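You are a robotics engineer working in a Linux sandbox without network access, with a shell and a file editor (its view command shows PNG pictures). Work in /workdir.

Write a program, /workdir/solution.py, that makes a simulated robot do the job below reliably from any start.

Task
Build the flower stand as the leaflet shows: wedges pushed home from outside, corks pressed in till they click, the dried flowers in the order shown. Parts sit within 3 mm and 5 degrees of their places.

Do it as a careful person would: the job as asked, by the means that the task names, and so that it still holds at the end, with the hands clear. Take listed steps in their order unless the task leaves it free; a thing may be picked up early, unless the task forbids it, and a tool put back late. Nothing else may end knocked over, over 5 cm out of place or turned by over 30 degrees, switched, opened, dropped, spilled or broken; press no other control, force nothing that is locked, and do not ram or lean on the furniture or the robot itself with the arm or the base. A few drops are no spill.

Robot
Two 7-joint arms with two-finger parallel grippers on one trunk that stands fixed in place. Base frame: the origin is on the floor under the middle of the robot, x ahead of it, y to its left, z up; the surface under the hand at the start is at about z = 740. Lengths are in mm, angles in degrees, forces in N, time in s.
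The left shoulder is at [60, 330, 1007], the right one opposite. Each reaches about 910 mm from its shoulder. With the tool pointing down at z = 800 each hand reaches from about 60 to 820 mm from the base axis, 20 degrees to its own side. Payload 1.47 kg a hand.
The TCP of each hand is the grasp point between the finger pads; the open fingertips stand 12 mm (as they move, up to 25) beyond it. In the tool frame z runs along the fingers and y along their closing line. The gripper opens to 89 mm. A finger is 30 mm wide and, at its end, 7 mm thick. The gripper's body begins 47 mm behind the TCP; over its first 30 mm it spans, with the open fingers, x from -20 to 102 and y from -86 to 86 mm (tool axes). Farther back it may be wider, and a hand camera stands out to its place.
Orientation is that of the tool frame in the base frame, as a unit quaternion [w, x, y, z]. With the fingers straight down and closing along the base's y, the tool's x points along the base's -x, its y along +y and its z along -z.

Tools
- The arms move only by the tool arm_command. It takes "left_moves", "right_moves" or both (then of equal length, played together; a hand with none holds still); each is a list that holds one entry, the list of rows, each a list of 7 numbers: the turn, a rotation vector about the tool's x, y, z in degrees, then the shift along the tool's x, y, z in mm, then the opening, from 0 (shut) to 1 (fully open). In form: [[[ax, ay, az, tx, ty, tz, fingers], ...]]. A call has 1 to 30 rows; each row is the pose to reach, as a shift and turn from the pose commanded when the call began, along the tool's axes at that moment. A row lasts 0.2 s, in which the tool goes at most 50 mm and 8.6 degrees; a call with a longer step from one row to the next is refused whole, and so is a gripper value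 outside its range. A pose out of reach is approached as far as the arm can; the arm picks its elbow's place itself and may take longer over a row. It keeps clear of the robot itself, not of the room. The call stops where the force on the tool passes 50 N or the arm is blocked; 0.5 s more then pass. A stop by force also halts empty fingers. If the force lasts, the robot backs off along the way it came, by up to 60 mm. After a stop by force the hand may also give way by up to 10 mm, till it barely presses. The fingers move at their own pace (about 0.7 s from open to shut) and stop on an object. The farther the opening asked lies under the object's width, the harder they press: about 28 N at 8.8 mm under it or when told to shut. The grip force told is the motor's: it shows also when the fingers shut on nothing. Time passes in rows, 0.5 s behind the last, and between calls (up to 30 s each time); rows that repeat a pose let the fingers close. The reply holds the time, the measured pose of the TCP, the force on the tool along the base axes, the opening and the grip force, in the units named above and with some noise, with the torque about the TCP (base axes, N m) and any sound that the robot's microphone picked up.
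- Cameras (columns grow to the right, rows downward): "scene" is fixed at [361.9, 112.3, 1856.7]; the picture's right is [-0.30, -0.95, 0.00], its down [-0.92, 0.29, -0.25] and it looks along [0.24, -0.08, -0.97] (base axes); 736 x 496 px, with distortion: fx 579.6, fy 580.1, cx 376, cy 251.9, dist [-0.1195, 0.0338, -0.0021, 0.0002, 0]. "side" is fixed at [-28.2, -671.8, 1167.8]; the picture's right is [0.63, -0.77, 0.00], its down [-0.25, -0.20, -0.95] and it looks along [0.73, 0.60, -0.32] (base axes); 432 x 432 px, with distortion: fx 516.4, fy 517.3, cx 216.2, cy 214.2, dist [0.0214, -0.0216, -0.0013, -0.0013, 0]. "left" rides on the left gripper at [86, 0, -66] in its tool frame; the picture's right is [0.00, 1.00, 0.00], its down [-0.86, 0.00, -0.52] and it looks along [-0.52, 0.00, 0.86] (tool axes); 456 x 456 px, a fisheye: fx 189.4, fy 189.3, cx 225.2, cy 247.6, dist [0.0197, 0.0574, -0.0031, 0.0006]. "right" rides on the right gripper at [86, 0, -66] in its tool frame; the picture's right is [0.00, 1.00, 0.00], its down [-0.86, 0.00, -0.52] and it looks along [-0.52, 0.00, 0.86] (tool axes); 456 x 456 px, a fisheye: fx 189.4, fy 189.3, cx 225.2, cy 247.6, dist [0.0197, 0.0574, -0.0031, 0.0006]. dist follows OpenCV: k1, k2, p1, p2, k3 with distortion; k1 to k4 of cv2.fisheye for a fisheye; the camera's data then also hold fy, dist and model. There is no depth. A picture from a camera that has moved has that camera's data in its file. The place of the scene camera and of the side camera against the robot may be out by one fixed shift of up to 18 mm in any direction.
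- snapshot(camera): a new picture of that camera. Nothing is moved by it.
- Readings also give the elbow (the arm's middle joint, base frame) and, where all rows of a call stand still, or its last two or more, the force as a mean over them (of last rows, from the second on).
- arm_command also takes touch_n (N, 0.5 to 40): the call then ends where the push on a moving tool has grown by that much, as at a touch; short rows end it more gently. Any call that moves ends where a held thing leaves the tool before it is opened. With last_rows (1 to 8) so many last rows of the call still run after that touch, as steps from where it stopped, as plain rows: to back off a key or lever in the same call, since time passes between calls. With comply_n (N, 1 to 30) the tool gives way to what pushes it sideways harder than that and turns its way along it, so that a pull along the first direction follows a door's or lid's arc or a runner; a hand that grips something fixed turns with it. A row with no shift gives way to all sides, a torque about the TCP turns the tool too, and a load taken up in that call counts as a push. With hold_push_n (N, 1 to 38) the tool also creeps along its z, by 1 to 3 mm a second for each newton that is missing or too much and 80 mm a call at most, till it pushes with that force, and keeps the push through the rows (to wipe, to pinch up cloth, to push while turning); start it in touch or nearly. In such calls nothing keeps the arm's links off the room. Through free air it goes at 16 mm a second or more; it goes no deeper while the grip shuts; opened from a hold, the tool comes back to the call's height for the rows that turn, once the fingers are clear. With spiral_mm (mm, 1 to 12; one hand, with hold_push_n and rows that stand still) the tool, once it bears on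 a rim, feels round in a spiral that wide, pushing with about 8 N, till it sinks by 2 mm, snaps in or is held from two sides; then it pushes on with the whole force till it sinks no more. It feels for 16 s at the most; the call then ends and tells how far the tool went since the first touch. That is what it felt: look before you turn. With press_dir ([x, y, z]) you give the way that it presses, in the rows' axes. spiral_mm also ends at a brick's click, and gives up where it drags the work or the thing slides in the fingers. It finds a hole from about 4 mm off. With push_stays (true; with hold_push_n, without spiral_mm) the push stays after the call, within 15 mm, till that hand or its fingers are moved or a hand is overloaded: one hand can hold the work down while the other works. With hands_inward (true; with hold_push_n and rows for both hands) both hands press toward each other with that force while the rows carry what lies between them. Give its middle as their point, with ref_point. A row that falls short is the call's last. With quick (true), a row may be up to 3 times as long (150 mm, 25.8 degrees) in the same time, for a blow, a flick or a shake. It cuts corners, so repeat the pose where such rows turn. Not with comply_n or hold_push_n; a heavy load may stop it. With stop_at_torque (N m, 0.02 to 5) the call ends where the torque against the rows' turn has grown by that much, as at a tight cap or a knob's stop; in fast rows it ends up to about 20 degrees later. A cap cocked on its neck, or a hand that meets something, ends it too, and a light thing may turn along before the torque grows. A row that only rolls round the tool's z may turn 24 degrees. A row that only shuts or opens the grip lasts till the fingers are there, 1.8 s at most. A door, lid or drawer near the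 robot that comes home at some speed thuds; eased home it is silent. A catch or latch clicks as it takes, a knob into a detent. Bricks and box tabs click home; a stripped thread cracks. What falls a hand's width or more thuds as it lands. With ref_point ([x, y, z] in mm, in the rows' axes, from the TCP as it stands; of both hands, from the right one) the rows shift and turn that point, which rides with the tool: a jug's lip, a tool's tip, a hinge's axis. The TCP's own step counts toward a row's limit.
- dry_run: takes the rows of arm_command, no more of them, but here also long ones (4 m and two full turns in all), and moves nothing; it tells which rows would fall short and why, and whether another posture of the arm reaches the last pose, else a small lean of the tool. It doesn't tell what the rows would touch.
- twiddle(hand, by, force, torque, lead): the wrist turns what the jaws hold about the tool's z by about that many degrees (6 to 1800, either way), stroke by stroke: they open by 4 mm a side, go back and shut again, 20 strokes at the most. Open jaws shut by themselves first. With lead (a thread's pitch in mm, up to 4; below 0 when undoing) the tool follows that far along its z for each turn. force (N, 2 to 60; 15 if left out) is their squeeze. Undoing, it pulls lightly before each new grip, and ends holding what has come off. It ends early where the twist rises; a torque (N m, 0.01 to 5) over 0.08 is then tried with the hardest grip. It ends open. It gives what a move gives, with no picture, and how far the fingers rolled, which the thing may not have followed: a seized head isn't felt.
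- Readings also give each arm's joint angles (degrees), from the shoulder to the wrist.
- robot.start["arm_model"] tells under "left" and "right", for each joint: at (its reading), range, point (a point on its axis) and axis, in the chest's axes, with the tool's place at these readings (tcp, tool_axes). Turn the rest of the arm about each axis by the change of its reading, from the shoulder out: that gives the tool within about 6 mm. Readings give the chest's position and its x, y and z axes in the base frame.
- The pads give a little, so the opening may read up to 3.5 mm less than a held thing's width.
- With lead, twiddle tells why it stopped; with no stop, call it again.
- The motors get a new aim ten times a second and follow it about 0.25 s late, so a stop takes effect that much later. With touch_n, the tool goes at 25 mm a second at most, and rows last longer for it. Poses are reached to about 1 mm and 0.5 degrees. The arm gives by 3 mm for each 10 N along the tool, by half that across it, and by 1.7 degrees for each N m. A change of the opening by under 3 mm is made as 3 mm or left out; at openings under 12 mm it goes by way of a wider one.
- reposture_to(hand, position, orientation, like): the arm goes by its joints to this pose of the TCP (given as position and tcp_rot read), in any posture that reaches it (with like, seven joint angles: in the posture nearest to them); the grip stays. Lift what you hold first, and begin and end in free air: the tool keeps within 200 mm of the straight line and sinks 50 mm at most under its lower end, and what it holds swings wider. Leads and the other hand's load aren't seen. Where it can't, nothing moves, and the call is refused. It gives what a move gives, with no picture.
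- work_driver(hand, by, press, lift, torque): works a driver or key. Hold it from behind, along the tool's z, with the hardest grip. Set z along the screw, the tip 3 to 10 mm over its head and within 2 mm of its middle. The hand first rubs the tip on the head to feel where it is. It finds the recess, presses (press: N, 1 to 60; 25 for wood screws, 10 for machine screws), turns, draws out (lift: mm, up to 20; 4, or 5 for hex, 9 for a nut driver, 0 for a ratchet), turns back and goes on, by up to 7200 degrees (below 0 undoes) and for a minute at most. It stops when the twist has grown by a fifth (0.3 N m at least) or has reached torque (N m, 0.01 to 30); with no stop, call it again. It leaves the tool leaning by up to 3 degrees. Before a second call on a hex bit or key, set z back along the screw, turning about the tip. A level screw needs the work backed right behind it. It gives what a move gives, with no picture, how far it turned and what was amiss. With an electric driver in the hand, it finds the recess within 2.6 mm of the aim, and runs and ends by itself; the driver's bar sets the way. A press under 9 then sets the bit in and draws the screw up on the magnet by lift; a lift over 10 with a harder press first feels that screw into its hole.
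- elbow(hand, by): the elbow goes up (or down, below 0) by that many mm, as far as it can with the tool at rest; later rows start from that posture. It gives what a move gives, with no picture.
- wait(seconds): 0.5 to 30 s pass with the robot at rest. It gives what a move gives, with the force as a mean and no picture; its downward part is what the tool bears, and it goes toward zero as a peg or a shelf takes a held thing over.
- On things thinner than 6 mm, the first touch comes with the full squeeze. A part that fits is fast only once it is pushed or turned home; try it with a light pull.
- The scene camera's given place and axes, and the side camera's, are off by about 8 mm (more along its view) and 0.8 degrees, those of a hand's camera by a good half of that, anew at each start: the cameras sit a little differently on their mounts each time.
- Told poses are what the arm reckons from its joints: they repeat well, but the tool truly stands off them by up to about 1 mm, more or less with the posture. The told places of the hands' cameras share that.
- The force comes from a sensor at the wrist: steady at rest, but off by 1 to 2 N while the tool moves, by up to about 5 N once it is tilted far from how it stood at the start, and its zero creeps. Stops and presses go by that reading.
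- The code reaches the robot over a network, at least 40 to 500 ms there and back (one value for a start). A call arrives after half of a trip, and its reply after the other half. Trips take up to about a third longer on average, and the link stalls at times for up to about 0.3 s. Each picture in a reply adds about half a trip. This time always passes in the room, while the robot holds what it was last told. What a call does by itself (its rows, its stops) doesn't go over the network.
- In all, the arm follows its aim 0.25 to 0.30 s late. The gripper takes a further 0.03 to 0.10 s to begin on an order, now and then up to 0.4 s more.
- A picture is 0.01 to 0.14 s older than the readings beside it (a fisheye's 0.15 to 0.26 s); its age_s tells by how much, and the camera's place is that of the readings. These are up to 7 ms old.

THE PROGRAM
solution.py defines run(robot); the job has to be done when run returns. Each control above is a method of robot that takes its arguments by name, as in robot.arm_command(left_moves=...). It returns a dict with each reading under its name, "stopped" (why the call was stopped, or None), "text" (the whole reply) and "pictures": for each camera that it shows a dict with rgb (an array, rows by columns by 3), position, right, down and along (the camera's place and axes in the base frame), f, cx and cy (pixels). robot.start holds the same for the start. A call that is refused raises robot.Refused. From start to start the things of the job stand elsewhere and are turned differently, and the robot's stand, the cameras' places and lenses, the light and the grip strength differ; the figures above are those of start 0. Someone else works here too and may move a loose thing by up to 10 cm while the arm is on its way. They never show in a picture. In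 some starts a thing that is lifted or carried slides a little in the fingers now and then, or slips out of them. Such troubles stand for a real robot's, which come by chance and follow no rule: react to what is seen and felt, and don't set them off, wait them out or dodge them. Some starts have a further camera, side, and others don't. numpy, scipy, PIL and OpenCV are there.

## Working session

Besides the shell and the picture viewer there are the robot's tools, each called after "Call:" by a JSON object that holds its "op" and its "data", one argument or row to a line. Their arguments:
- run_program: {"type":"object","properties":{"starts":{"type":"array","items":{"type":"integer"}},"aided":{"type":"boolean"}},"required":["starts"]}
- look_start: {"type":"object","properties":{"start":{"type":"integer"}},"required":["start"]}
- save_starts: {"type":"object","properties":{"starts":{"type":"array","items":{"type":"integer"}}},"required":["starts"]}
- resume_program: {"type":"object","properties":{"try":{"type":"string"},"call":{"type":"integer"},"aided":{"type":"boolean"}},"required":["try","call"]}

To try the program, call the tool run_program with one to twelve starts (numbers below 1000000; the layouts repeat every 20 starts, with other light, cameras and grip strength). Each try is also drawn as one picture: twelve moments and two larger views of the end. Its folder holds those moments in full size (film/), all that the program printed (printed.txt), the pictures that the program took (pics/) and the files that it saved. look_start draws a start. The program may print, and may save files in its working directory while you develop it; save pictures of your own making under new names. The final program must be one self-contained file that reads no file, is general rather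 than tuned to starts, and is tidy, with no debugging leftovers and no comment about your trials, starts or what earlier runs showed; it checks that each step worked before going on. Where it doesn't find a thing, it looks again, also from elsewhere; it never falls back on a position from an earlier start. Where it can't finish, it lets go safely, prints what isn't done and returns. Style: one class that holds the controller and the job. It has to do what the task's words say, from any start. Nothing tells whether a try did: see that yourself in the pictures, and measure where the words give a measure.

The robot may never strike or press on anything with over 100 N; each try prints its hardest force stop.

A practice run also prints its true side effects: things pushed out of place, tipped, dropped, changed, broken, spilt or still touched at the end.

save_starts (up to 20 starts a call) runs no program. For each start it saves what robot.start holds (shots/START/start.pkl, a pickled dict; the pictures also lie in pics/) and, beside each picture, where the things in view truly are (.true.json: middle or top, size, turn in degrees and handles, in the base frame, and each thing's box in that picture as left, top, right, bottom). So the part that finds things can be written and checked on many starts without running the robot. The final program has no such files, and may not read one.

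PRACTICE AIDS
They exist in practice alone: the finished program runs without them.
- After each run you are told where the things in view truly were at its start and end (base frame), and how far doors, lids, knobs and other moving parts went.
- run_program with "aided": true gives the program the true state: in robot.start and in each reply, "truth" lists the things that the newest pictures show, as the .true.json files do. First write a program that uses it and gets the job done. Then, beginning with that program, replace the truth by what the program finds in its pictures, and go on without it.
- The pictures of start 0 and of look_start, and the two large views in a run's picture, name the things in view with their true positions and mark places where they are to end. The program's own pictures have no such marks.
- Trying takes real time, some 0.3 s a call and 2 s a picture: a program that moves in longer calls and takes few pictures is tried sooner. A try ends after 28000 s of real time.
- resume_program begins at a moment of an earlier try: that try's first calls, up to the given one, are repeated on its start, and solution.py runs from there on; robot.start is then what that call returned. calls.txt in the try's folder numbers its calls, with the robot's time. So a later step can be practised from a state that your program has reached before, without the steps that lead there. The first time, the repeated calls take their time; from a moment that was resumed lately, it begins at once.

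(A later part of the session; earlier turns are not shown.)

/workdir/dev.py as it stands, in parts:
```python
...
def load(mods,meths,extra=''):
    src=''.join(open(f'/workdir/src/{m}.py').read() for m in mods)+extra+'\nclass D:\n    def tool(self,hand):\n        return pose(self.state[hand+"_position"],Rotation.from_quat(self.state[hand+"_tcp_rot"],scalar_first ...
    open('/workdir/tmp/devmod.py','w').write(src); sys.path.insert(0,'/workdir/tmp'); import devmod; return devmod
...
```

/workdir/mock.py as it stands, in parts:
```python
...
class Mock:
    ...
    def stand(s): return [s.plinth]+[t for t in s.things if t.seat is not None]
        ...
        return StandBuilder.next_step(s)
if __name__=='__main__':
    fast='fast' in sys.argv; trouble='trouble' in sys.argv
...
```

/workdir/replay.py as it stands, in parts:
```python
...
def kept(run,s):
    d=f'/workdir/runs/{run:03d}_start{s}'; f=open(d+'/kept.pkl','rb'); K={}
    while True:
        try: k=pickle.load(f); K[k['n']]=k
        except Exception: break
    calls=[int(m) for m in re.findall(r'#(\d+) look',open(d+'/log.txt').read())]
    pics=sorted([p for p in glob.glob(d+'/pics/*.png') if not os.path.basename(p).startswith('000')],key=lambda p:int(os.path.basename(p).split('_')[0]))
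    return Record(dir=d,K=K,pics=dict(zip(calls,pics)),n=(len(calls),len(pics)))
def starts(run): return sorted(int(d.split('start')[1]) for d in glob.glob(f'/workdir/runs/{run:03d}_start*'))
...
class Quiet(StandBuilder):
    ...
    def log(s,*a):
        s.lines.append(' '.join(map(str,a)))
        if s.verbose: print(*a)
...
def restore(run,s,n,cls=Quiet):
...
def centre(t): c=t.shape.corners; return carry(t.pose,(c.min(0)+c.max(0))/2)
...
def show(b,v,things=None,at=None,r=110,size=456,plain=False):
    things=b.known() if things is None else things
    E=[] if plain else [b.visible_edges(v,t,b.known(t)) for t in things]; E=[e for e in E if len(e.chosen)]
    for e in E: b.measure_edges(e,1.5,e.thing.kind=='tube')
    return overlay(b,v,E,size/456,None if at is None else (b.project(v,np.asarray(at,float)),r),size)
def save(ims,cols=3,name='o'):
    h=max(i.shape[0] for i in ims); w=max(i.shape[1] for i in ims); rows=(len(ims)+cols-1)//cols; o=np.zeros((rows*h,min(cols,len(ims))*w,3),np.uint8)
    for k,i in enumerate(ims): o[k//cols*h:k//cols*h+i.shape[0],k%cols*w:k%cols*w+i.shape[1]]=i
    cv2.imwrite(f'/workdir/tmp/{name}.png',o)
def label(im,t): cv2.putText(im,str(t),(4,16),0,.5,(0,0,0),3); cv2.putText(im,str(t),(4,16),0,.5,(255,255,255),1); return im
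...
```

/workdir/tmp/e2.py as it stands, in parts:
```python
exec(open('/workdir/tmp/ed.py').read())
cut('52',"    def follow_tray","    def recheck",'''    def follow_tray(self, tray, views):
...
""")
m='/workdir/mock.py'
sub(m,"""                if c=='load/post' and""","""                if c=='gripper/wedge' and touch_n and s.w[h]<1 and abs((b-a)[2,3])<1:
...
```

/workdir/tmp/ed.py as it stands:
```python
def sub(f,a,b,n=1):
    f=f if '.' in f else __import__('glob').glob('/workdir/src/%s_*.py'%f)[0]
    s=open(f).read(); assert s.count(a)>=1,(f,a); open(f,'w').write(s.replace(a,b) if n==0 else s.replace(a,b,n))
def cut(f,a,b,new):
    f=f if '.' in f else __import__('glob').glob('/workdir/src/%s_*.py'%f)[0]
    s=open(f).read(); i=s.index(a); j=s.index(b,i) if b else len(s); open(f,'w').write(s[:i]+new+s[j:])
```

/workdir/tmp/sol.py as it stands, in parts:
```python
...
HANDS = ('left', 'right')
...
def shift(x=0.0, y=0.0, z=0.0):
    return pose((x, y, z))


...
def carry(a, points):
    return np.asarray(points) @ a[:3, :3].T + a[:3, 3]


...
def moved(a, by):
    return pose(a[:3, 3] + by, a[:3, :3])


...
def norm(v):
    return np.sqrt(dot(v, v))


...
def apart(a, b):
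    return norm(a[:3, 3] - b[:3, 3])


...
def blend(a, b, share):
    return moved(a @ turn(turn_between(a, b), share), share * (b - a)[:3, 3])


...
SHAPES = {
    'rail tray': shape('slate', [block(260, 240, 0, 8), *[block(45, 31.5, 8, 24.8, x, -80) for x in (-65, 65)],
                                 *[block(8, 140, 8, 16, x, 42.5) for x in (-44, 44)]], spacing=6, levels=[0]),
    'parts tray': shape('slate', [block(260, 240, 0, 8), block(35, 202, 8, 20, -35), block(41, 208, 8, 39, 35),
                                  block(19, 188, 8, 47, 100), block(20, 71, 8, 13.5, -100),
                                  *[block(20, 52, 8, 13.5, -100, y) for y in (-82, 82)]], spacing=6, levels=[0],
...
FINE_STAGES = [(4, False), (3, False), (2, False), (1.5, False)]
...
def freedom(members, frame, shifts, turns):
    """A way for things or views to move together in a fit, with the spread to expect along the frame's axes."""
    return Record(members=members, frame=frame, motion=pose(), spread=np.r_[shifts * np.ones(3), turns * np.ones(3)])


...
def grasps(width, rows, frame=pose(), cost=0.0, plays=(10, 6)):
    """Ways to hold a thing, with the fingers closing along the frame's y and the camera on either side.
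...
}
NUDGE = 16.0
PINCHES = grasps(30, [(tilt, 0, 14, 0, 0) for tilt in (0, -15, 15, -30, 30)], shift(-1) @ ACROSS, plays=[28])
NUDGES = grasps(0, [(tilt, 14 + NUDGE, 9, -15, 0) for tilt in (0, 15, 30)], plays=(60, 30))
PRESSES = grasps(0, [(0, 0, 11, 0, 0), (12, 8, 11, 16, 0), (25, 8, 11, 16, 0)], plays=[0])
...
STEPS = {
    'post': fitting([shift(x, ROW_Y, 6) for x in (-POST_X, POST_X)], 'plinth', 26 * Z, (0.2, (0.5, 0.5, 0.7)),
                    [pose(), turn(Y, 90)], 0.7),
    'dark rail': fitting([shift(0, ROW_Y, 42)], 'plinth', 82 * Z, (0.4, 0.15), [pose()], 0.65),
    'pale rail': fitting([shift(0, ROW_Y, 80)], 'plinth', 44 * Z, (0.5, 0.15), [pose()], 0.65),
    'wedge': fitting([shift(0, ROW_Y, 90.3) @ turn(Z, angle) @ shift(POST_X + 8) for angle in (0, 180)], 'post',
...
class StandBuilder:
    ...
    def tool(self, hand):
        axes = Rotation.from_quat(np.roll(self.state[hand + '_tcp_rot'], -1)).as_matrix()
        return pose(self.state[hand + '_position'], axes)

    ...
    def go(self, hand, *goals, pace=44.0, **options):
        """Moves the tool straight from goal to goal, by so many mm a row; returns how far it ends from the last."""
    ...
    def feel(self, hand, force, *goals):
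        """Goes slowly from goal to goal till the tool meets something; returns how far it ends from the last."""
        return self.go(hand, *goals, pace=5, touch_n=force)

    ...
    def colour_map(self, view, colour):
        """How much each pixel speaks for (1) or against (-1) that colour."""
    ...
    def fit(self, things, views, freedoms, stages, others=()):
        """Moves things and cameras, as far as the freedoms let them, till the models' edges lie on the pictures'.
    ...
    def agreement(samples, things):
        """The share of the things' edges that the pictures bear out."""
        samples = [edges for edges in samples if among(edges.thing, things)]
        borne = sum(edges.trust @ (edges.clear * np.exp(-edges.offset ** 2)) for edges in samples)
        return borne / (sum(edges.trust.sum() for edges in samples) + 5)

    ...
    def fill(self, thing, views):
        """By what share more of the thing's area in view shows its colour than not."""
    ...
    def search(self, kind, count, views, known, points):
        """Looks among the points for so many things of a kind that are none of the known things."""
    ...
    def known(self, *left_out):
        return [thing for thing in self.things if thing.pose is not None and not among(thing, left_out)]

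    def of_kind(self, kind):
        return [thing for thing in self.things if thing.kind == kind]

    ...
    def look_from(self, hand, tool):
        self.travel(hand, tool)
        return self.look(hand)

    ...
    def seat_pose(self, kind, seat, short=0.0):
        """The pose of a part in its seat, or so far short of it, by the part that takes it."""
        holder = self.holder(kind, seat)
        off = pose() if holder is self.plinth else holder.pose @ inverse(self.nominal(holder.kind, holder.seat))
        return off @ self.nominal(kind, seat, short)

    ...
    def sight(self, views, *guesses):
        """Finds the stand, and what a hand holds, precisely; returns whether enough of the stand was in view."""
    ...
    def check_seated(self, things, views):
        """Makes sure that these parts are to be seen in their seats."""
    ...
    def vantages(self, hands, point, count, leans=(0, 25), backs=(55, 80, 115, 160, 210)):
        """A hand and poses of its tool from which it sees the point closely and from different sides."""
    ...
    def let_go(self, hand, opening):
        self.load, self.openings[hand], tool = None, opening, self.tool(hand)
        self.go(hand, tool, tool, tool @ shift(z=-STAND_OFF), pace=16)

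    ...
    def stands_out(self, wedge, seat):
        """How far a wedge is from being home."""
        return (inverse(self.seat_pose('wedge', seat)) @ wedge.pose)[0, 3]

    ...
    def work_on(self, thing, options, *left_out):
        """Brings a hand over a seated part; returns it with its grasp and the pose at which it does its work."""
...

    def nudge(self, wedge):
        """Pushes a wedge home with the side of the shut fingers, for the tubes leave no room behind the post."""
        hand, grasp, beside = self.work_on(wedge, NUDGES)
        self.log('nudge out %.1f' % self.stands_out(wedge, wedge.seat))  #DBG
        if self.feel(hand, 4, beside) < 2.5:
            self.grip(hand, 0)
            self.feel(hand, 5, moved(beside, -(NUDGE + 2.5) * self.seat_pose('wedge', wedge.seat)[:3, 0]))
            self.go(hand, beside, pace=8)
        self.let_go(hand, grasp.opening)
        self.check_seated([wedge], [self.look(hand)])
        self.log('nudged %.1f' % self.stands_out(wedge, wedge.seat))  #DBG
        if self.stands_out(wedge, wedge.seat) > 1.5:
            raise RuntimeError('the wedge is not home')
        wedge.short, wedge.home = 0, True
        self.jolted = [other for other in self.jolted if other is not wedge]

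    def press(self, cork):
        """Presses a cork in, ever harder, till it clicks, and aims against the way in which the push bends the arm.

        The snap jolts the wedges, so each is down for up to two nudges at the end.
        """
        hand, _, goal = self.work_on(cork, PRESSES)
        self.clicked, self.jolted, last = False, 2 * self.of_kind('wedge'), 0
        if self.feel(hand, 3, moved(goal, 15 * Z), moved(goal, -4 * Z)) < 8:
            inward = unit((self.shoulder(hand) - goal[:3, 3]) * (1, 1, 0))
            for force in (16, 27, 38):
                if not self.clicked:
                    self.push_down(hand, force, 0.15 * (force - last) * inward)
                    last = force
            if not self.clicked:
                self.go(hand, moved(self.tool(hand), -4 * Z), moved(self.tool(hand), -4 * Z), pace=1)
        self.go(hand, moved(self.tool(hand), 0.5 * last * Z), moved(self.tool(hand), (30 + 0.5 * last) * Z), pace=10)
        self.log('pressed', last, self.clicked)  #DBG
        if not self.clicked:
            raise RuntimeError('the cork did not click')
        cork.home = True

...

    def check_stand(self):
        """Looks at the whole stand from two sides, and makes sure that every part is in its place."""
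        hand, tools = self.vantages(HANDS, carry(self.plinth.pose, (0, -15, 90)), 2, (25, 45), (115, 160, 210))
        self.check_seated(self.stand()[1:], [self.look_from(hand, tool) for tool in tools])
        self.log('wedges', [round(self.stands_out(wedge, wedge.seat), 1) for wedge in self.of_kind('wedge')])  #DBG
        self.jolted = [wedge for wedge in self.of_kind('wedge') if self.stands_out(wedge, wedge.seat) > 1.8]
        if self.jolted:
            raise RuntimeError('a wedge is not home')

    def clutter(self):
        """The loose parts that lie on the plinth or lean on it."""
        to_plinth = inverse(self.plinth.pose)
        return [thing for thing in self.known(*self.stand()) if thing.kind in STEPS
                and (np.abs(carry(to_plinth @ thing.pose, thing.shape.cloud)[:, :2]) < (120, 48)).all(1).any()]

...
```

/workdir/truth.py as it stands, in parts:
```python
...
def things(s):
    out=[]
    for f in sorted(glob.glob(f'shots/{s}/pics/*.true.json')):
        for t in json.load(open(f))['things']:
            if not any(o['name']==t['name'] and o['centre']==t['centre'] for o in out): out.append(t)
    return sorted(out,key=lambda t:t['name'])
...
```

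```bash
cd /workdir && cat lg.py replay.py tmp/t2.py tmp/t5.py; ls runs | tail -14; grep -n "nudg" runs/012_*85*/printed.txt | head -20
```

```text
#!/usr/bin/env python3
"""lg.py run start t0 t1 [nocalls]"""
import sys,re,glob
run,s,t0,t1=sys.argv[1:5]; q='q' in sys.argv[5:]; J='j' in sys.argv[5:]
f=glob.glob(f'/workdir/runs/{int(run):03d}_*{s}/log.txt') if run!='m' else [f'/workdir/tmp/mock{s}/log.txt']
f=[x for x in f if re.search(r'(start|mock)%s/'%s,x)][0]
last=None;keep=''
for l in open(f):
    try: t=float(l.split()[0])
    except Exception: print(l.rstrip()); continue
    if not float(t0)<=t<=float(t1): continue
    l=re.sub(r'\s+',' ',l.strip()); l=l.replace('[ ','[').replace(' ]',']')
    b=l.split(' ',1)[1]
    if b.startswith('keep'): keep='k'+b.split()[1]+' '; continue
    if b.startswith('laid out') and 'fill -' in b: continue
    if b.startswith('#'):
        if q: continue
        if ' look ' in b: b=b.replace(' look ','L')[:-3 if 'left' in b else -4]; print(b,end=' '); continue
        b=re.sub(r'stopped in row (\d+) \(\w+ hand\): the force on the tool changed.*',r'TOUCH\1',b)
        if not J: b=re.sub(r' J \[[^\]]*\]','',b)
        m=re.search(r' F \[([^\]]*)\]',b)
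        if m and max(abs(float(x)) for x in m.group(1).split(','))<1.5: b=b.replace(m.group(0),'')
        m=re.search(r' T \[([^\]]*)\]',b)
        if m and 'T' not in sys.argv[5:]: b=b.replace(m.group(0),'')
        b=b.replace('touch_n=','t').replace('rows','r').replace('lean ','l')
    else:
        b=re.sub(r' \w+ 0\.00/0\b','',b)
        b=keep+b; keep=''
    print(('%.0f '%t if t!=last else ' ')+b[:int(__import__('os').environ.get('W',230))]); last=t
"""rebuilds the builder's state at a kept moment of a real run"""
import sys,os,pickle,glob,re,types,json,copy,functools
os.environ['OMP_NUM_THREADS']=os.environ['OPENBLAS_NUM_THREADS']='1'
sys.path.insert(0,'/workdir')
import numpy as np,cv2,build
cv2.setNumThreads(1)
np.set_printoptions(suppress=True,linewidth=200,precision=2)
S=types.ModuleType('S'); src=build.build(); open('/workdir/tmp/sol.py','w').write(src); exec(compile(src,'/workdir/tmp/sol.py','exec'),S.__dict__)
globals().update({k:v for k,v in vars(S).items() if not k.startswith('_')})
from cam import tile,grid
from dev import overlay
NAMES={'plinth': 'stand plinth', 'post': 'stepped post', 'tube': 'glass tube', 'sign': 'slate sign', **{f: f + ' stem' for f in FLOWERS}}
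@functools.lru_cache(None)
def kept(run,s):
    d=f'/workdir/runs/{run:03d}_start{s}'; f=open(d+'/kept.pkl','rb'); K={}
    while True:
        try: k=pickle.load(f); K[k['n']]=k
        except Exception: break
    calls=[int(m) for m in re.findall(r'#(\d+) look',open(d+'/log.txt').read())]
    pics=sorted([p for p in glob.glob(d+'/pics/*.png') if not os.path.basename(p).startswith('000')],key=lambda p:int(os.path.basename(p).split('_')[0]))
    return Record(dir=d,K=K,pics=dict(zip(calls,pics)),n=(len(calls),len(pics)))
def starts(run): return sorted(int(d.split('start')[1]) for d in glob.glob(f'/workdir/runs/{run:03d}_start*'))
@functools.lru_cache(None)
def start0(l): return pickle.load(open(f'/workdir/shots/{l}/start.pkl','rb'))
class Quiet(StandBuilder):
    verbose=False
    def log(s,*a):
        s.lines.append(' '.join(map(str,a)))
        if s.verbose: print(*a)
    def keep(s,tag,views,**k): s.truth=[t for v in views for t in v.truth]
def restore(run,s,n,cls=Quiet):
    R=kept(run,s); k=R.K[n]; b=cls(Record(start=start0(s%20))); b.lines=[]
    b.mounts,b.whites=dict(k['mounts']),dict(k['whites']); b.breadth=list(k.get('breadth') or [y for t in k['things'] if t['pose'] is not None for y in carry(t['pose'],SHAPES[t['kind']].corners)[:,1]]); views=[]; b.edge=k.get('edge') or (452. if s%20 in (2,10,17) else 400.)
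    for v in k['views']:
        p=R.pics[v['call']] if v['call'] else f"{R.dir}/pics/000_{v['hand']}.png"; h=v['hand']
        b.state={h+'_position':v['tool'][:3,3],h+'_tcp_rot':np.roll(Rotation.from_matrix(v['tool'][:3,:3]).as_quat(),1),h+'_grip_width':v['width']}
        w=b.take_view(h,dict(v['lens'],rgb=cv2.imread(p)[...,::-1].copy())); w.truth=v['truth']; w.call=v['call']; views.append(w)
    b.state=k['state']; b.openings=dict(k['openings'])
    for t,o in zip(b.things,k['things']): vars(t).update(copy.deepcopy(o))
    if k['load']:
        l=k['load']; b.load=Record(**{'handicap':0,**l,'thing':b.things[l['thing']],'grasp':Record(**l['grasp'])})
    b.truth=[t for v in views for t in v.truth]
    return b,views,k
def centre(t): c=t.shape.corners; return carry(t.pose,(c.min(0)+c.max(0))/2)
def true_of(b,t):
    T=[x for x in b.truth if x['name']==NAMES.get(t.kind,t.kind)]
    return min(T,key=lambda x:norm(centre(t)-x['centre'])) if T else None
def show(b,v,things=None,at=None,r=110,size=456,plain=False):
    things=b.known() if things is None else things
    E=[] if plain else [b.visible_edges(v,t,b.known(t)) for t in things]; E=[e for e in E if len(e.chosen)]
    for e in E: b.measure_edges(e,1.5,e.thing.kind=='tube')
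    return overlay(b,v,E,size/456,None if at is None else (b.project(v,np.asarray(at,float)),r),size)
def save(ims,cols=3,name='o'):
    h=max(i.shape[0] for i in ims); w=max(i.shape[1] for i in ims); rows=(len(ims)+cols-1)//cols; o=np.zeros((rows*h,min(cols,len(ims))*w,3),np.uint8)
    for k,i in enumerate(ims): o[k//cols*h:k//cols*h+i.shape[0],k%cols*w:k%cols*w+i.shape[1]]=i
    cv2.imwrite(f'/workdir/tmp/{name}.png',o)
def label(im,t): cv2.putText(im,str(t),(4,16),0,.5,(0,0,0),3); cv2.putText(im,str(t),(4,16),0,.5,(255,255,255),1); return im
def logstate(run,s,t):
    """joints and widths of both hands as last logged before time t"""
    out={}
    for l in open(f'/workdir/runs/{run:03d}_start{s}/log.txt'):
        m=re.match(r'\s*([\d.]+)\s+#(\d+) ([lr]) (\w+).*?J \[([^\]]*)\].* w ([\d.]+)',l)
        if m and float(m[1])<=t: out[HANDS[m[3]=='r']]=(np.array(m[5].split(),float),float(m[6]))
    return out
def put(b,h,q,w):
    T=b.tool_poses(h,q[None])[0]; b.state=dict(b.state,**{h+'_position':T[:3,3],h+'_tcp_rot':np.roll(Rotation.from_matrix(T[:3,:3]).as_quat(),1),h+'_grip_width':w,h+'_joint angles':q})
from replay import *
s=int(sys.argv[1]); ims=[]
for n in map(int,sys.argv[2:]):
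    b,views,k=restore(12,s,n)
    P=[t for t in b.truth if t['name']=='stand plinth'][0]; F=pose(P['centre'])@turn(Z,P['yaw'])
    print(n,[(carry(inverse(F),t['centre']).round(1).tolist(),t['tilt']) for t in views[0].truth if t['name']=='wedge'])
    for v in views:
        w=min(b.of_kind('wedge'),key=lambda w:apart(w.pose,v.pose))
        ims.append(label(show(b,v,at=centre(w),r=90,size=340,plain=True),'k%d'%n))
save(ims,4)
from replay import *
import re
D=[]
for run in (10,11,12):
  for s in starts(run):
    L=open(kept(run,s).dir+'/log.txt').read().splitlines(); n=0
    for l in L:
        m=re.search(r'keep (\d+)',l)
        if m: n=int(m[1])
        if re.search(r'^\s*[\d.]+\s+(inspect|survey) ',l):
            for m in re.finditer(r'tube \(([^)]*)\) y\S+ t(\d+)',l):
                if int(m[2])>30 or 'inspect' in l: D.append((run,s,n,np.array(m[1].split(),float),'inspect' in l,int(m[2])))
pickle.dump(D,open('tmp/tubes.pkl','wb')); print(len(D),sum(d[4] for d in D))
for run,s,n,c,close,tilt in D:
    if not close: continue
    R=kept(run,s)
    if n+1 not in R.K: continue
    ts=[t for t in R.K[n+1]['things'] if t['kind']=='tube' and t['pose'] is not None and norm(carry(t['pose'],46*Z)-c)<1]
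    if not ts: continue
    b,views,k=restore(run,s,n); P=ts[0]['pose']; lv=ts[0]['level']
    for v in views: b.cover(v,b.known())
    out=[]
    for flip in (0,180):
        t=b.try_pose('tube',P@about(46*Z,turn(X,flip)),lv,views,b.known())
        t2=Record(**vars(t)); b.rate(t2,views,freedom([t2],pose(b.middle(t2)),*(((4,4,.1),(.03,.03,6)) if lv else (3,6))),FINE_STAGES[1:],b.known())
        out.append((t.edges,t.fill,t2.edges,t2.fill,b.middle(t)[2]))
    o=np.array(out); print(run,s,n,'t%d'%tilt,'L'*lv,o[0,:2].round(2),(o[0]-o[1])[:4].round(3),o[:,4].round(1))
011_start78
011_start79
012_start140
012_start82
012_start84
012_start85
012_start86
012_start87
012_start89
012_start90
012_start91
012_start92
012_start96
012_start99
```

```bash
cd /workdir && grep -n "nudg" runs/012_start85/log.txt | head; t=$(grep "nudge out" runs/012_start85/log.txt | head -1 | awk '{print int($1)}'); W=260 ./lg.py 12 85 $((t-12)) 1800 T | cut -c1-260 | tail -75
```

```text
1007:1228.2 nudge out 1.0
1018:1238.7 nudged 1.6
1028:1247.8 nudge out 0.8
1039:1258.7 nudged -0.6
1047:1271.2 nudge out 1.5
1058:1282.0 nudged 1.4
1217 #525 l r24 [456.8 342.8 1039.4] l10 T [0.04, 0.02, 0.0] w 65.9
1222 #526 l r23 [260.2 459.7 1081.] l0 T [0.03, 0.01, 0.0] w 65.9
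1228 #527 r r25 [668.4 -47.2 904.1] l0 T [0.04, -0.03, 0.02] w 59.9
#528Lr  k98 sight 0.60 0.58 moved 2.2 plin 0.63/131 pale 0.77/135 dark 0.57/48 post 0.50/58 bunn 0.20/17 tube 0.03/2 tube 0.31/20 tube 0.17/12 cork 0.48/43 cork 0.12/3 cork 0.36/34 wedg 0.41/42 sign 0.54/29
 sight plinth (552.9 59.8 751.2) y-50 t0L ERR[-1.1 -1.2 0.2 y0 t0] | sign (523.9 35.4 767.2) y-50 t0L ERR[-1.1 -1.6 0.2 y0 t0]
 check wedg 0.41/0.20
 nudge out 1.0
1232 #529 r r9 t4 [669. -49. 863.5] l0 T [0.01, 0.0, 0.02] w 59.9
1233 #530 r r1 [668.9 -48.6 863.5] l0 T [-0.03, -0.01, 0.02] w 0.0
1235 #531 r r4 t5 [655.6 -34.9 863.8] l0 T [0.03, -0.05, 0.02] w 0.0
1236 #532 r r4 [667.4 -48.4 863.2] l0 T [-0.01, -0.06, 0.02] w 0.0
1239 #533 r r7 [667.4 -48.3 923.8] l0 T [-0.02, 0.0, 0.01] w 59.9
#534Lr  k99 sight 0.60 0.58 moved 0.7 plin 0.68/157 pale 0.78/157 dark 0.54/46 post 0.49/55 glob 0.04/2 bunn 0.30/31 tube 0.00/2 tube 0.25/14 tube 0.14/14 cork 0.48/43 cork 0.02/0 cork 0.16/13 cork 0.34/31 wedg 0.40/34 sign 0.53/34
 sight plinth (553.3 60.3 750.9) y-50 t0L ERR[-0.7 -0.7 -0.1 y-0 t0] | sign (524.2 36.0 766.9) y-50 t0L ERR[-0.8 -1.0 -0.1 y-0 t0]
 check wedg 0.40/0.13
 nudged 1.6
 SETBACK the wedge is not home
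1241 #535 r r3 [668. -47.8 973.3] l0 T [-0.01, 0.01, 0.01] w 59.9
1246 #536 r repost [451.4 198.4 997.4] l15 T [0.04, 0.01, 0.01] w 59.9
1248 #537 r r5 [455.7 203.8 897.7] l15 T [0.06, -0.01, 0.02] w 59.9
#538Lr  k100 sight 0.59 0.58 moved 0.8 plin 0.67/163 pale 0.70/130 dark 0.49/54 post 0.55/64 lave 0.39/29 bill 0.21/15 tube 0.01/1 tube 0.23/26 cork 0.25/13 cork 0.56/43 cork 0.42/19 cork 0.34/14 wedg 0.38/30 sign 0.55/34
 sight plinth (553.9 59.9 751.1) y-50 t0L ERR[-0.1 -1.1 0.1 y-0 t0] | sign (524.6 35.3 767.1) y-50 t0L ERR[-0.4 -1.7 0.1 y-0 t0]
 check wedg 0.38/0.47
 nudge out 0.8
1252 #539 r r9 t4 [463.8 197.3 858.4] l15 T [0.02, 0.05, 0.0] w 59.9
1253 #540 r r1 [463.7 197.3 858.6] l15 T [0.08, 0.02, 0.01] w 0.0
1255 #541 r r4 t5 [474.4 182.4 859.3] l15 T [0.01, 0.02, -0.01] w 0.0
1256 #542 r r4 [463.4 196.5 859.] l15 T [0.05, -0.03, 0.03] w 0.0
1259 #543 r r7 [453.3 208.1 916.6] l15 T [0.01, 0.0, 0.01] w 59.9
#544Lr  k101 sight 0.56 0.55 moved 0.6 plin 0.63/161 pale 0.71/152 dark 0.47/52 post 0.57/64 lave 0.28/41 bill 0.12/24 glob 0.39/8 bunn 0.13/8 tube 0.10/3 tube 0.24/26 tube 0.05/2 cork 0.31/9 cork 0.61/43 cork 0.48/27 cork 0.31/17 wedg 0.19/23 sign 0.54/34
 sight plinth (553.5 60.3 750.9) y-50 t0L ERR[-0.5 -0.7 -0.1 y-0 t0] | sign (524.4 35.9 766.9) y-50 t0L ERR[-0.6 -1.1 -0.1 y-0 t0]
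 check wedg 0.19/0.16
 nudged -0.6
1266 #545 r r25 [588. 80.2 970.5] l7 T [0.0, 0.01, 0.01] w 59.9
1271 #546 r r24 [668. -48. 904.2] l0 T [0.01, -0.01, 0.02] w 59.9
#547Lr  k102 sight 0.61 0.60 moved 0.7 plin 0.66/131 pale 0.77/133 dark 0.58/48 post 0.55/59 bunn 0.38/16 tube 0.01/2 tube 0.31/16 tube 0.16/12 cork 0.48/43 cork 0.07/2 cork 0.30/35 wedg 0.35/34 sign 0.54/29
 sight plinth (552.9 60.7 751.1) y-50 t0L ERR[-1.1 -0.3 0.1 y0 t0] | sign (523.9 36.3 767.1) y-50 t0L ERR[-1.1 -0.7 0.1 y0 t0]
 check wedg 0.35/0.21
 nudge out 1.5
1275 #548 r r9 t4 [668.2 -48. 863.3] l0 T [0.01, -0.05, 0.03] w 59.9
1276 #549 r r1 [668.1 -48. 863.] l0 T [0.0, -0.04, 0.02] w 0.0
1278 #550 r r4 t5 [655.7 -34.5 864.] l0 T [0.06, 0.02, 0.02] w 0.0
1279 #551 r r4 [668.3 -46.9 863.9] l0 T [0.05, -0.03, 0.02] w 0.0
1282 #552 r r7 [667.9 -47.4 923.7] l0 T [-0.01, 0.03, 0.02] w 59.9
#553Lr  k103 sight 0.59 0.58 moved 0.5 plin 0.66/134 pale 0.77/159 dark 0.53/46 post 0.53/54 glob 0.08/2 bunn 0.22/30 tube 0.08/5 tube 0.25/14 tube 0.07/1 tube 0.14/16 cork 0.46/44 cork 0.02/0 cork 0.11/19 cork 0.33/35 wedg 0.42/34 sign 0.54/34
 sight plinth (552.6 60.3 751.1) y-50 t0L ERR[-1.4 -0.7 0.1 y0 t0] | sign (523.7 36.0 767.1) y-50 t1L ERR[-1.3 -1.0 0.1 y0 t1]
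 check wedg 0.42/0.08
 nudged 1.4
1284 #554 r r1 [667.9 -47.4 923.4] l0 T [0.01, 0.01, 0.02] w 88.8
1287 #555 r repost [529.5 -15.7 950.5] l45 T [0.06, -0.02, 0.12] w 88.8
1288 #556 r r1 [529.5 -16.1 926.4] l45 T [0.03, -0.04, 0.1] w 88.8
#557Lr 1289 #558 r r1 [529.2 -16.2 926.] l45 T [0.02, -0.03, 0.12] w 88.8
1294 #559 r repost [512.6 40.2 943.] l25 T [0.02, 0.0, 0.03] w 88.8
#560Lr  k104 sight 0.56 0.55 moved 1.2 plin 0.73/346 pale 0.64/413 dark 0.51/373 post 0.41/161 post 0.62/157 lave 0.16/69 bill 0.49/96 glob 0.46/99 bunn 0.35/71 tube 0.40/62 tube 0.43/74 tube 0.41/60 tube 0.40/71 cork 0.64/85 cork 0.57/72 cork 0.62/75 cork 0.6
 sight plinth (553.7 60.8 751.1) y-50 t0L ERR[-0.3 -0.2 0.1 y0 t0] | sign (524.6 36.5 767.0) y-50 t0L ERR[-0.4 -0.5 -0.0 y0 t0]
 check pale 0.64/0.70 dark 0.51/0.46 post 0.41/0.69 post 0.62/0.68 lave 0.16/-0.06 bill 0.49/0.55 glob 0.46/0.84 bunn 0.35/0.30 tube 0.40/0.12 tube 0.43/0.34 tube 0.41/0.17 tube 0.40/0.18 cork 0.64/0.85 cork 0.57/0.86 cork 0.62/0.86 cork 0.65/0.84 wedg 0.22/-0
 wedges [np.float64(-3.5), np.float64(-0.3)]
1301 #561 r r22 [479.7 -342.5 1043.9] l13 T [0.02, 0.01, 0.01] w 88.8
1306 #562 r r22 [260.6 -459.7 1081.6] l0 T [-0.04, 0.02, 0.02] w 88.8
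 END cpu 138
```

```bash
cd /workdir && cat > tmp/t6.py <<'EOF'
from replay import *
import re
def measure(b,w,views,shorts=(0,5,10,15)):
    out=[]
    for short in shorts:
        w.pose=b.seat_pose('wedge',w.seat,short)
        S_=b.fit([w],views,[freedom([w],w.pose,*STEPS['wedge'].slack)],FINE_STAGES,b.known(w))
        out.append((b.stands_out(w,w.seat),b.agreement(S_,[w]),b.fill(w,views),sum(e.trust.sum() for e in S_)))
    return np.array(out)
R=[]
for run in (11,12):
  for s in starts(run):
    L=open(kept(run,s).dir+'/log.txt').read().splitlines(); n=0
    for l in L:
        m=re.search(r'keep (\d+)',l)
        if m: n=int(m[1])
        m=re.search(r'^\s*[\d.]+\s+(wedges|nudge out|nudged|pinch out)',l)
        if not m: continue
        b,views,k=restore(run,s,n)
        try: b.sight(views)
        except RuntimeError: continue
        ws=[w for w in b.of_kind('wedge') if w.seat is not None]
        if m[1]!='wedges': ws=[min(ws,key=lambda w:apart(w.pose,views[0].gripper.pose))]
        for w in ws:
            T=views[-1].truth
            tw=[t for t in T if t['name']=='wedge']; tp=[t for t in T if t['name']=='stepped post']
            if not tw or not tp: continue
            tw=min(tw,key=lambda t:norm(centre(w)-t['centre'])); tp=min(tp,key=lambda t:norm(centre(w)-t['centre']))
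            true=(np.array(tw['centre'])-tp['centre'])@b.seat_pose('wedge',w.seat)[:3,0]-3
            old=b.stands_out(w,w.seat); o=measure(b,w,views)
            R.append((run,s,n,m[1],true,old,o))
pickle.dump(R,open('tmp/wedges.pkl','wb'))
for run,s,n,tag,true,old,o in R:
    sc=o[:,1]+0.3*o[:,2]; k=sc.argmax()
    if abs(o[k,0]-true)>1.2 or abs(old-true)>1.2 or true>2 and tag!='pinch out': print(run,s,n,tag,'true %.1f old %.1f new %.1f'%(true,old,o[k,0]),o[:,0].round(1),sc.round(2),o[k,3].round())
print(len(R))
EOF
time ./py tmp/t6.py
```

```text
11 68 38 pinch out true 0.3 old 3.7 new 0.4 [ 0.4  3.7 10.  16.2] [ 0.69  0.5   0.12 -0.01] 53.0
11 75 32 pinch out true 6.9 old 5.7 new 5.7 [ 0.7  5.7  9.8 14.4] [0.31 0.73 0.42 0.3 ] 71.0
12 82 87 nudge out true 0.1 old 2.2 new 4.5 [ 0.   4.5  5.8 17.5] [0.46 0.5  0.47 0.29] 38.0
12 84 22 pinch out true 6.5 old 5.3 new 5.2 [-0.3  5.2 10.  14.3] [0.18 0.51 0.3  0.13] 71.0
12 84 37 pinch out true 4.4 old 3.3 new 3.1 [ 3.1  6.2 11.4 13.5] [0.54 0.48 0.32 0.31] 31.0
12 84 90 nudge out true 0.7 old 0.3 new 2.3 [ 0.3  2.3 12.3 14.6] [0.41 0.54 0.24 0.22] 28.0
12 84 91 nudged true 0.7 old -0.1 new 5.7 [-0.3  5.7 12.  14.6] [0.38 0.38 0.27 0.23] 32.0
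12 84 94 wedges true 0.7 old -0.5 new 2.0 [-0.2  2.  11.9 14.1] [0.44 0.48 0.07 0.03] 71.0
12 85 99 nudged true -0.2 old 1.6 new 1.6 [ 1.6  3.7 12.4 13. ] [0.44 0.42 0.28 0.27] 35.0
12 85 101 nudged true 13.4 old -0.6 new 15.7 [-0.6  4.9  6.4 15.7] [0.25 0.32 0.31 0.44] 49.0
12 85 102 nudge out true -0.2 old 1.5 new 1.5 [ 1.5  3.6  9.5 16.8] [0.42 0.38 0.2  0.25] 35.0
12 85 103 nudged true -0.3 old 1.4 new 1.4 [ 1.4  4.  12.4 13. ] [0.44 0.44 0.36 0.37] 35.0
12 85 104 wedges true 14.0 old -3.5 new 12.2 [-3.2 10.6 12.2 12.7] [0.07 0.56 0.63 0.59] 72.0
12 86 93 nudged true -0.2 old 1.2 new 1.2 [ 1.2  2.9  8.6 17.1] [0.32 0.31 0.21 0.13] 30.0
12 86 94 nudge out true 1.2 old 0.6 new 5.0 [ 0.6  5.   9.7 10.8] [0.44 0.45 0.42 0.4 ] 32.0
12 86 95 nudged true 0.6 old -0.4 new 7.1 [-0.5  7.1  8.2 16.4] [0.35 0.36 0.36 0.18] 37.0
12 89 106 nudge out true 1.3 old 0.1 new 3.3 [ 0.1  3.3  9.7 16.9] [0.42 0.48 0.29 0.33] 38.0
12 89 107 nudged true 0.4 old 1.6 new 3.0 [ 1.5  3.  12.4 13.1] [0.4 0.4 0.3 0.3] 38.0
12 89 108 nudge out true 0.6 old -0.5 new 2.6 [-0.5  2.6 12.6 13. ] [0.33 0.43 0.22 0.22] 34.0
12 89 109 nudged true -0.0 old -0.4 new 2.0 [-0.4  2.  11.7 14.1] [0.32 0.44 0.26 0.2 ] 32.0
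12 89 110 nudge out true 0.4 old -0.2 new 3.1 [ 2.2  3.1 10.5 16.6] [0.4  0.4  0.19 0.25] 46.0
12 89 111 nudged true 0.6 old 1.7 new 3.7 [ 1.7  3.7 13.4 13.9] [0.43 0.44 0.37 0.37] 46.0
12 90 83 nudge out true 0.7 old 1.1 new 3.2 [-0.9  3.2  9.4 15.2] [0.37 0.48 0.18 0.11] 29.0
12 90 85 nudge out true 0.7 old 0.3 new 5.2 [ 0.3  5.2  5.8 14.4] [0.54 0.54 0.54 0.29] 48.0
12 91 87 nudge out true 1.2 old 0.5 new 4.7 [ 0.5  4.7  9.5 17.9] [0.48 0.52 0.33 0.32] 48.0
12 91 88 nudged true -0.1 old -0.2 new 4.3 [-0.2  4.3 14.4 15.6] [0.43 0.46 0.32 0.34] 46.0
12 99 90 nudge out true 1.0 old 1.7 new -0.3 [-0.3  4.8  5.6 16.9] [0.58 0.54 0.53 0.3 ] 40.0
12 140 89 nudge out true 0.6 old 0.4 new 3.9 [ 0.4  3.9  9.5 17.2] [0.4  0.46 0.26 0.3 ] 38.0
12 140 90 nudged true -0.3 old 1.5 new 3.7 [ 1.6  3.7 12.1 14.9] [0.45 0.47 0.37 0.35] 46.0
12 140 94 nudged true -0.3 old 1.7 new -0.1 [-0.1  3.4  8.4 13.7] [0.34 0.33 0.24 0.14] 28.0
138
real	1m42.866s
user	1m39.716s
sys	0m1.023s
```

```bash
cd /workdir && grep -n -B3 -A14 "s.w\[h\]<1" mock.py | head -80; cat tmp/ed.py
```

```text
220-            s.q[h]=q[0]; n=int(apart(a,b)/(.7 if touch_n else 12))+1
221-            for k in range(n):
222-                T=blend(a,b,(k+1)/n); c=s.contact(h,T,s.w[h])
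223:                if c=='gripper/wedge' and touch_n and s.w[h]<1 and abs((b-a)[2,3])<1:
224-                    t=min([t for t in s.things if t.kind=='wedge'],key=lambda t:apart(t.pose,T)); home=s.plinth.pose@STEPS['wedge'].seats[t.seat]; d=(T-s.T[h])[:3,3]*(1,1,0)
225-                    if (inverse(home)@t.pose)[0,3]>.3: t.pose=moved(t.pose,d)
226-                    else:
227-                        for t in s.stand(): t.pose=moved(t.pose,d)
228-                    c=None
229-                elif c=='load/post' and s.held.all[0].kind=='wedge' and touch_n:
230-                    for t in s.stand(): t.pose=moved(t.pose,(T-s.T[h])[:3,3]*(1,1,0))
231-                    c='pushes stand'
232-                elif c and touch_n:
233-                    stopped='force changed: '+c; break
234-                if c and c not in seen and c!='seat': seen.add(c); s.note('HIT',c,T[:3,3].round())
235-                s.set(h,T)
236-            c=s.arms(h)
237-            if c and c[:4] not in seen: seen.add(c[:4]); s.note('HIT',c)
def sub(f,a,b,n=1):
    f=f if '.' in f else __import__('glob').glob('/workdir/src/%s_*.py'%f)[0]
    s=open(f).read(); assert s.count(a)>=1,(f,a); open(f,'w').write(s.replace(a,b) if n==0 else s.replace(a,b,n))
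def cut(f,a,b,new):
    f=f if '.' in f else __import__('glob').glob('/workdir/src/%s_*.py'%f)[0]
    s=open(f).read(); i=s.index(a); j=s.index(b,i) if b else len(s); open(f,'w').write(s[:i]+new+s[j:])
```

```bash
cd /workdir && cat > tmp/e1.py <<'EOF'
exec(open('/workdir/tmp/ed.py').read())
sub('17','NUDGE = 16.0','NUDGE = 20.0')
sub('17',"NUDGES = grasps(0, [(tilt, 14 + NUDGE, 9, -15, 0) for tilt in (0, 15, 30)], plays=(60, 30))",
"""NUDGES = [grasp for opening in (56, 30) for side in (-1, 1) for grasp in
          grasps(opening, [(tilt, 14 + NUDGE, 9, -15, 0) for tilt in (0, 15, 30)], shift(y=side * (opening / 2 + 4)),
                 plays=[0])]""")
cut('60','    def nudge(self, wedge):','    def press(self, cork):','''    def nudge(self, wedge):
        """Pushes a wedge home with the edge of one finger, for the tubes leave no room behind the post.

        The push goes so far that the stand yields; the last look at the stand tells whether it has worked.
        """
        hand, grasp, beside = self.work_on(wedge, NUDGES)
        down = self.feel(hand, 4, beside) < 2.5
        if down:
            self.feel(hand, 5, moved(beside, -(NUDGE + 2.5) * self.seat_pose('wedge', wedge.seat)[:3, 0]))
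            self.go(hand, blend(self.tool(hand), beside, 0.4), pace=8)
        self.let_go(hand, grasp.opening)
        if not down:
            raise RuntimeError('the finger did not get beside the wedge')
        wedge.short, wedge.home = 0, True
        self.jolted = [other for other in self.jolted if other is not wedge]

''')
cut('60','    def check_stand(self):','    def clutter(self):','''    def sight_wedge(self, wedge, views):
        """Finds how far a seated wedge stands out, by fitting it to the views from several depths."""
        fits = []
        for short in (0, 5, 10, 15):
            wedge.pose = self.seat_pose('wedge', wedge.seat, short)
            free = freedom([wedge], wedge.pose, *STEPS['wedge'].slack)
            edges = self.agreement(self.fit([wedge], views, [free], FINE_STAGES, self.known(wedge)), [wedge])
            fits.append((edges + 0.3 * self.fill(wedge, views) - 0.1 * (short > 0), self.stands_out(wedge, wedge.seat)))
        wedge.short = max(0, max(fits)[1])

    def check_stand(self):
        """Looks at the whole stand from two sides, and makes sure that every part is in its place."""
        hand, tools = self.vantages(HANDS, carry(self.plinth.pose, (0, -15, 90)), 2, (25, 45), (115, 160, 210))
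        views, wedges = [self.look_from(hand, tool) for tool in tools], self.of_kind('wedge')
        self.sight(views)
        for wedge in wedges:
            self.sight_wedge(wedge, views)
        self.check_seated(self.stand()[1:], views)
        self.log('wedges', np.round([(wedge.short, self.stands_out(wedge, wedge.seat), wedge.seen) for wedge in wedges], 1).tolist())  #DBG
        self.jolted = [wedge for wedge in wedges if wedge.short > 2]
        if self.jolted:
            raise RuntimeError('a wedge is not home')

''')
sub('/workdir/mock.py',"if c=='gripper/wedge' and touch_n and s.w[h]<1 and abs((b-a)[2,3])<1:","if c=='gripper/wedge' and touch_n and s.held is None and abs((b-a)[2,3])<1:")
EOF
python3 tmp/e1.py; grep -n "s.held *=" mock.py | head -5; ./py tmp/t5.py
```

```text
46:        s.T={h:s.k.tool(h) for h in HANDS}; s.q={h:s.k.joints(h) for h in HANDS}; s.w={h:88.8 for h in HANDS}; s.held=None; s.t=0; s.cpu=time.process_time(); s.used=0
157:            s.held=None; t=H.all[0]
184:                s.held=Record(hand=h,all=[t]+[o for o in s.stand() if o is not t]*drag,rel=rel,drag=drag,origin=t.pose,touching=touching,plinth=s.plinth.pose)
214:            if s.rng.random()<.5: s.held=None; s.drop(t); s.w[h]=0; s.note('slipped',t.kind); return s.reply('left the tool')
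99 57
10 41 43 t90 L [0.6 0.9] [0.06 0.02 0.1  0.04] [752.5 752.5]
10 45 44 t90 L [0.82 0.97] [0.09 0.03 0.11 0.01] [752.5 752.5]
10 45 45 t90 L [0.82 0.96] [0.17 0.06 0.13 0.06] [752.5 752.5]
10 45 56 t0 L [0.42 0.69] [0.09 0.1  0.06 0.11] [786. 786.]
10 47 57 t91  [0.73 0.92] [ 0.   -0.01 -0.03 -0.02] [751.5 751.3]
10 47 68 t179  [0.56 0.84] [ 0.04 -0.04 -0.   -0.08] [784.7 778.9]
10 47 70 t90  [0.77 0.96] [0.03 0.01 0.04 0.01] [750.9 751.1]
10 49 49 t90 L [0.73 0.94] [0.08 0.02 0.06 0.  ] [752.5 752.5]
10 49 50 t90 L [0.77 0.89] [ 0.12 -0.01  0.08 -0.02] [752.5 752.5]
10 49 62 t0 L [0.61 0.81] [0.09 0.06 0.07 0.04] [786. 786.]
10 52 3 t72 L [0.55 0.82] [-0.01 -0.01  0.03  0.04] [763.3 763.2]
10 52 11 t90 L [0.8  0.97] [0.13 0.02 0.06 0.03] [752.5 752.5]
10 53 55 t90 L [0.83 0.98] [ 0.06  0.01  0.05 -0.  ] [752.4 752.4]
10 53 56 t90 L [0.84 0.97] [0.15 0.02 0.09 0.05] [752.4 752.4]
10 53 57 t90 L [0.74 0.92] [0.13 0.04 0.08 0.06] [752.4 752.5]
10 53 65 t0 L [0.5  0.74] [0.09 0.09 0.1  0.13] [786. 786.]
10 53 70 t90 L [0.7 0.9] [0.02 0.03 0.05 0.03] [752.5 752.5]
10 55 22 t0 L [0.48 0.9 ] [0.12 0.14 0.09 0.14] [786. 786.]
10 71 32 t90 L [0.54 0.81] [ 0.05 -0.01  0.11 -0.02] [752.5 752.5]
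11 61 38 t90 L [0.85 0.97] [0.18 0.01 0.12 0.03] [752.4 752.5]
11 72 3 t72 L [0.53 0.65] [ 0.04 -0.06  0.07 -0.11] [763.3 763.3]
11 72 8 t0 L [0.55 0.92] [0.12 0.13 0.12 0.17] [786. 786.]
11 72 54 t90  [0.79 0.93] [0.18 0.03 0.12 0.04] [752.9 753.5]
11 72 65 t90 L [0.5  0.85] [0.03 0.01 0.07 0.03] [752.5 752.5]
11 73 45 t90 L [0.67 0.94] [0.1  0.02 0.04 0.02] [752.5 752.5]
11 73 46 t90 L [0.65 0.92] [0.03 0.04 0.03 0.04] [752.5 752.5]
11 73 47 t90 L [0.8  0.96] [0.14 0.02 0.05 0.01] [752.5 752.5]
11 73 58 t0 L [0.45 0.78] [0.03 0.09 0.05 0.12] [786. 786.]
11 75 50 t90 L [0.79 0.95] [0.17 0.01 0.07 0.04] [752.5 752.5]
11 76 37 t90 L [0.76 0.95] [0.05 0.01 0.04 0.02] [752.6 752.6]
11 76 38 t90 L [0.61 0.9 ] [0.03 0.02 0.07 0.03] [752.5 752.5]
11 77 49 t90 L [0.76 0.92] [0.13 0.01 0.03 0.05] [752.5 752.5]
11 78 35 t90 L [0.64 0.92] [0.06 0.04 0.04 0.06] [752.4 752.4]
11 79 47 t0 L [0.45 0.9 ] [0.14 0.12 0.05 0.14] [794. 794.]
11 79 55 t0 L [0.43 0.87] [0.01 0.   0.1  0.03] [794. 794.]
11 79 57 t0 L [0.4  0.89] [-0.01 -0.    0.05 -0.01] [794. 794.]
12 85 44 t90 L [0.69 0.92] [0.07 0.01 0.05 0.03] [752.4 752.4]
12 85 45 t90 L [0.76 0.95] [0.05 0.02 0.1  0.01] [752.4 752.5]
12 85 57 t0 L [0.34 0.58] [0.08 0.08 0.03 0.12] [786. 786.]
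12 87 43 t90 L [0.56 0.84] [-0.    0.01 -0.04  0.02] [752.5 752.5]
12 87 54 t1  [0.35 0.68] [-0.05  0.04 -0.05 -0.01] [782.5 782.6]
12 89 44 t90 L [0.7  0.93] [ 0.06  0.01  0.05 -0.  ] [752.5 752.4]
12 89 45 t90 L [0.8  0.94] [0.08 0.02 0.05 0.06] [752.5 752.5]
12 89 58 t90 L [0.8  0.94] [0.11 0.   0.09 0.04] [752.5 752.5]
12 89 60 t90 L [0.71 0.96] [0.1  0.03 0.06 0.01] [752.4 752.4]
12 89 62 t90 L [0.72 0.94] [0.09 0.03 0.03 0.04] [752.4 752.5]
12 89 64 t90 L [0.7  0.86] [0.15 0.04 0.11 0.03] [752.5 752.5]
12 91 38 t90 L [0.81 0.94] [0.1  0.02 0.08 0.05] [752.5 752.5]
12 92 3 t69  [0.58 0.88] [0.02 0.03 0.06 0.03] [763.1 762. ]
12 92 8 t0 L [0.56 0.9 ] [0.11 0.13 0.1  0.14] [786. 786.]
12 92 48 t90 L [0.82 0.97] [0.12 0.01 0.08 0.01] [752.5 752.5]
12 92 59 t90 L [0.51 0.87] [0.02 0.06 0.07 0.05] [752.5 752.5]
12 96 41 t90 L [0.72 0.93] [0.18 0.01 0.06 0.01] [752.5 752.5]
12 96 42 t90 L [0.68 0.94] [0.02 0.02 0.07 0.02] [752.5 752.5]
12 140 33 t90 L [0.62 0.91] [0.04 0.04 0.04 0.02] [752.4 752.4]
12 140 34 t90 L [0.68 0.93] [0.11 0.03 0.08 0.02] [752.4 752.5]
12 140 47 t90 L [0.57 0.9 ] [0.08 0.03 0.1  0.03] [752.4 752.4]
```

```bash
cd /workdir && cat > tmp/t7.py <<'EOF'
from replay import *
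D=pickle.load(open('tmp/tubes.pkl','rb'))
def cases():
    for run,s,n,c,close,tilt in D:
        R=kept(run,s)
        if not close or n+1 not in R.K: continue
        ts=[t for t in R.K[n+1]['things'] if t['kind']=='tube' and t['pose'] is not None and norm(carry(t['pose'],46*Z)-c)<1]
        if ts: yield run,s,n,ts[0]['pose'],ts[0]['level'],tilt
if __name__=='__main__':
    want=[tuple(map(int,a.split('/'))) for a in sys.argv[1:]]; ims=[]
    for run,s,n,P,lv,tilt in cases():
        if (run,s,n) not in want: continue
        b,views,k=restore(run,s,n); c=carry(P,46*Z)
        for v in views:
            im=show(b,v,at=c,r=75,size=300,plain=True); ims.append(label(im,'%d/%d/%d'%(run,s,n)))
        for v in views:
            m=b.colour_map(v,'glass'); w=Record(**vars(v)); w.rgb=np.repeat((127+127*m)[...,None],3,2).astype(np.float32)
            t=Record(kind='tube',shape=SHAPES['tube'],pose=P); b.things.append(t)
            ims.append(show(b,w,[t],at=c,r=75,size=300)); b.things.pop()
    save(ims,6)
EOF
./py tmp/t7.py 10/47/57 12/87/43 10/53/70 12/96/42
```

```text
(no output)
```

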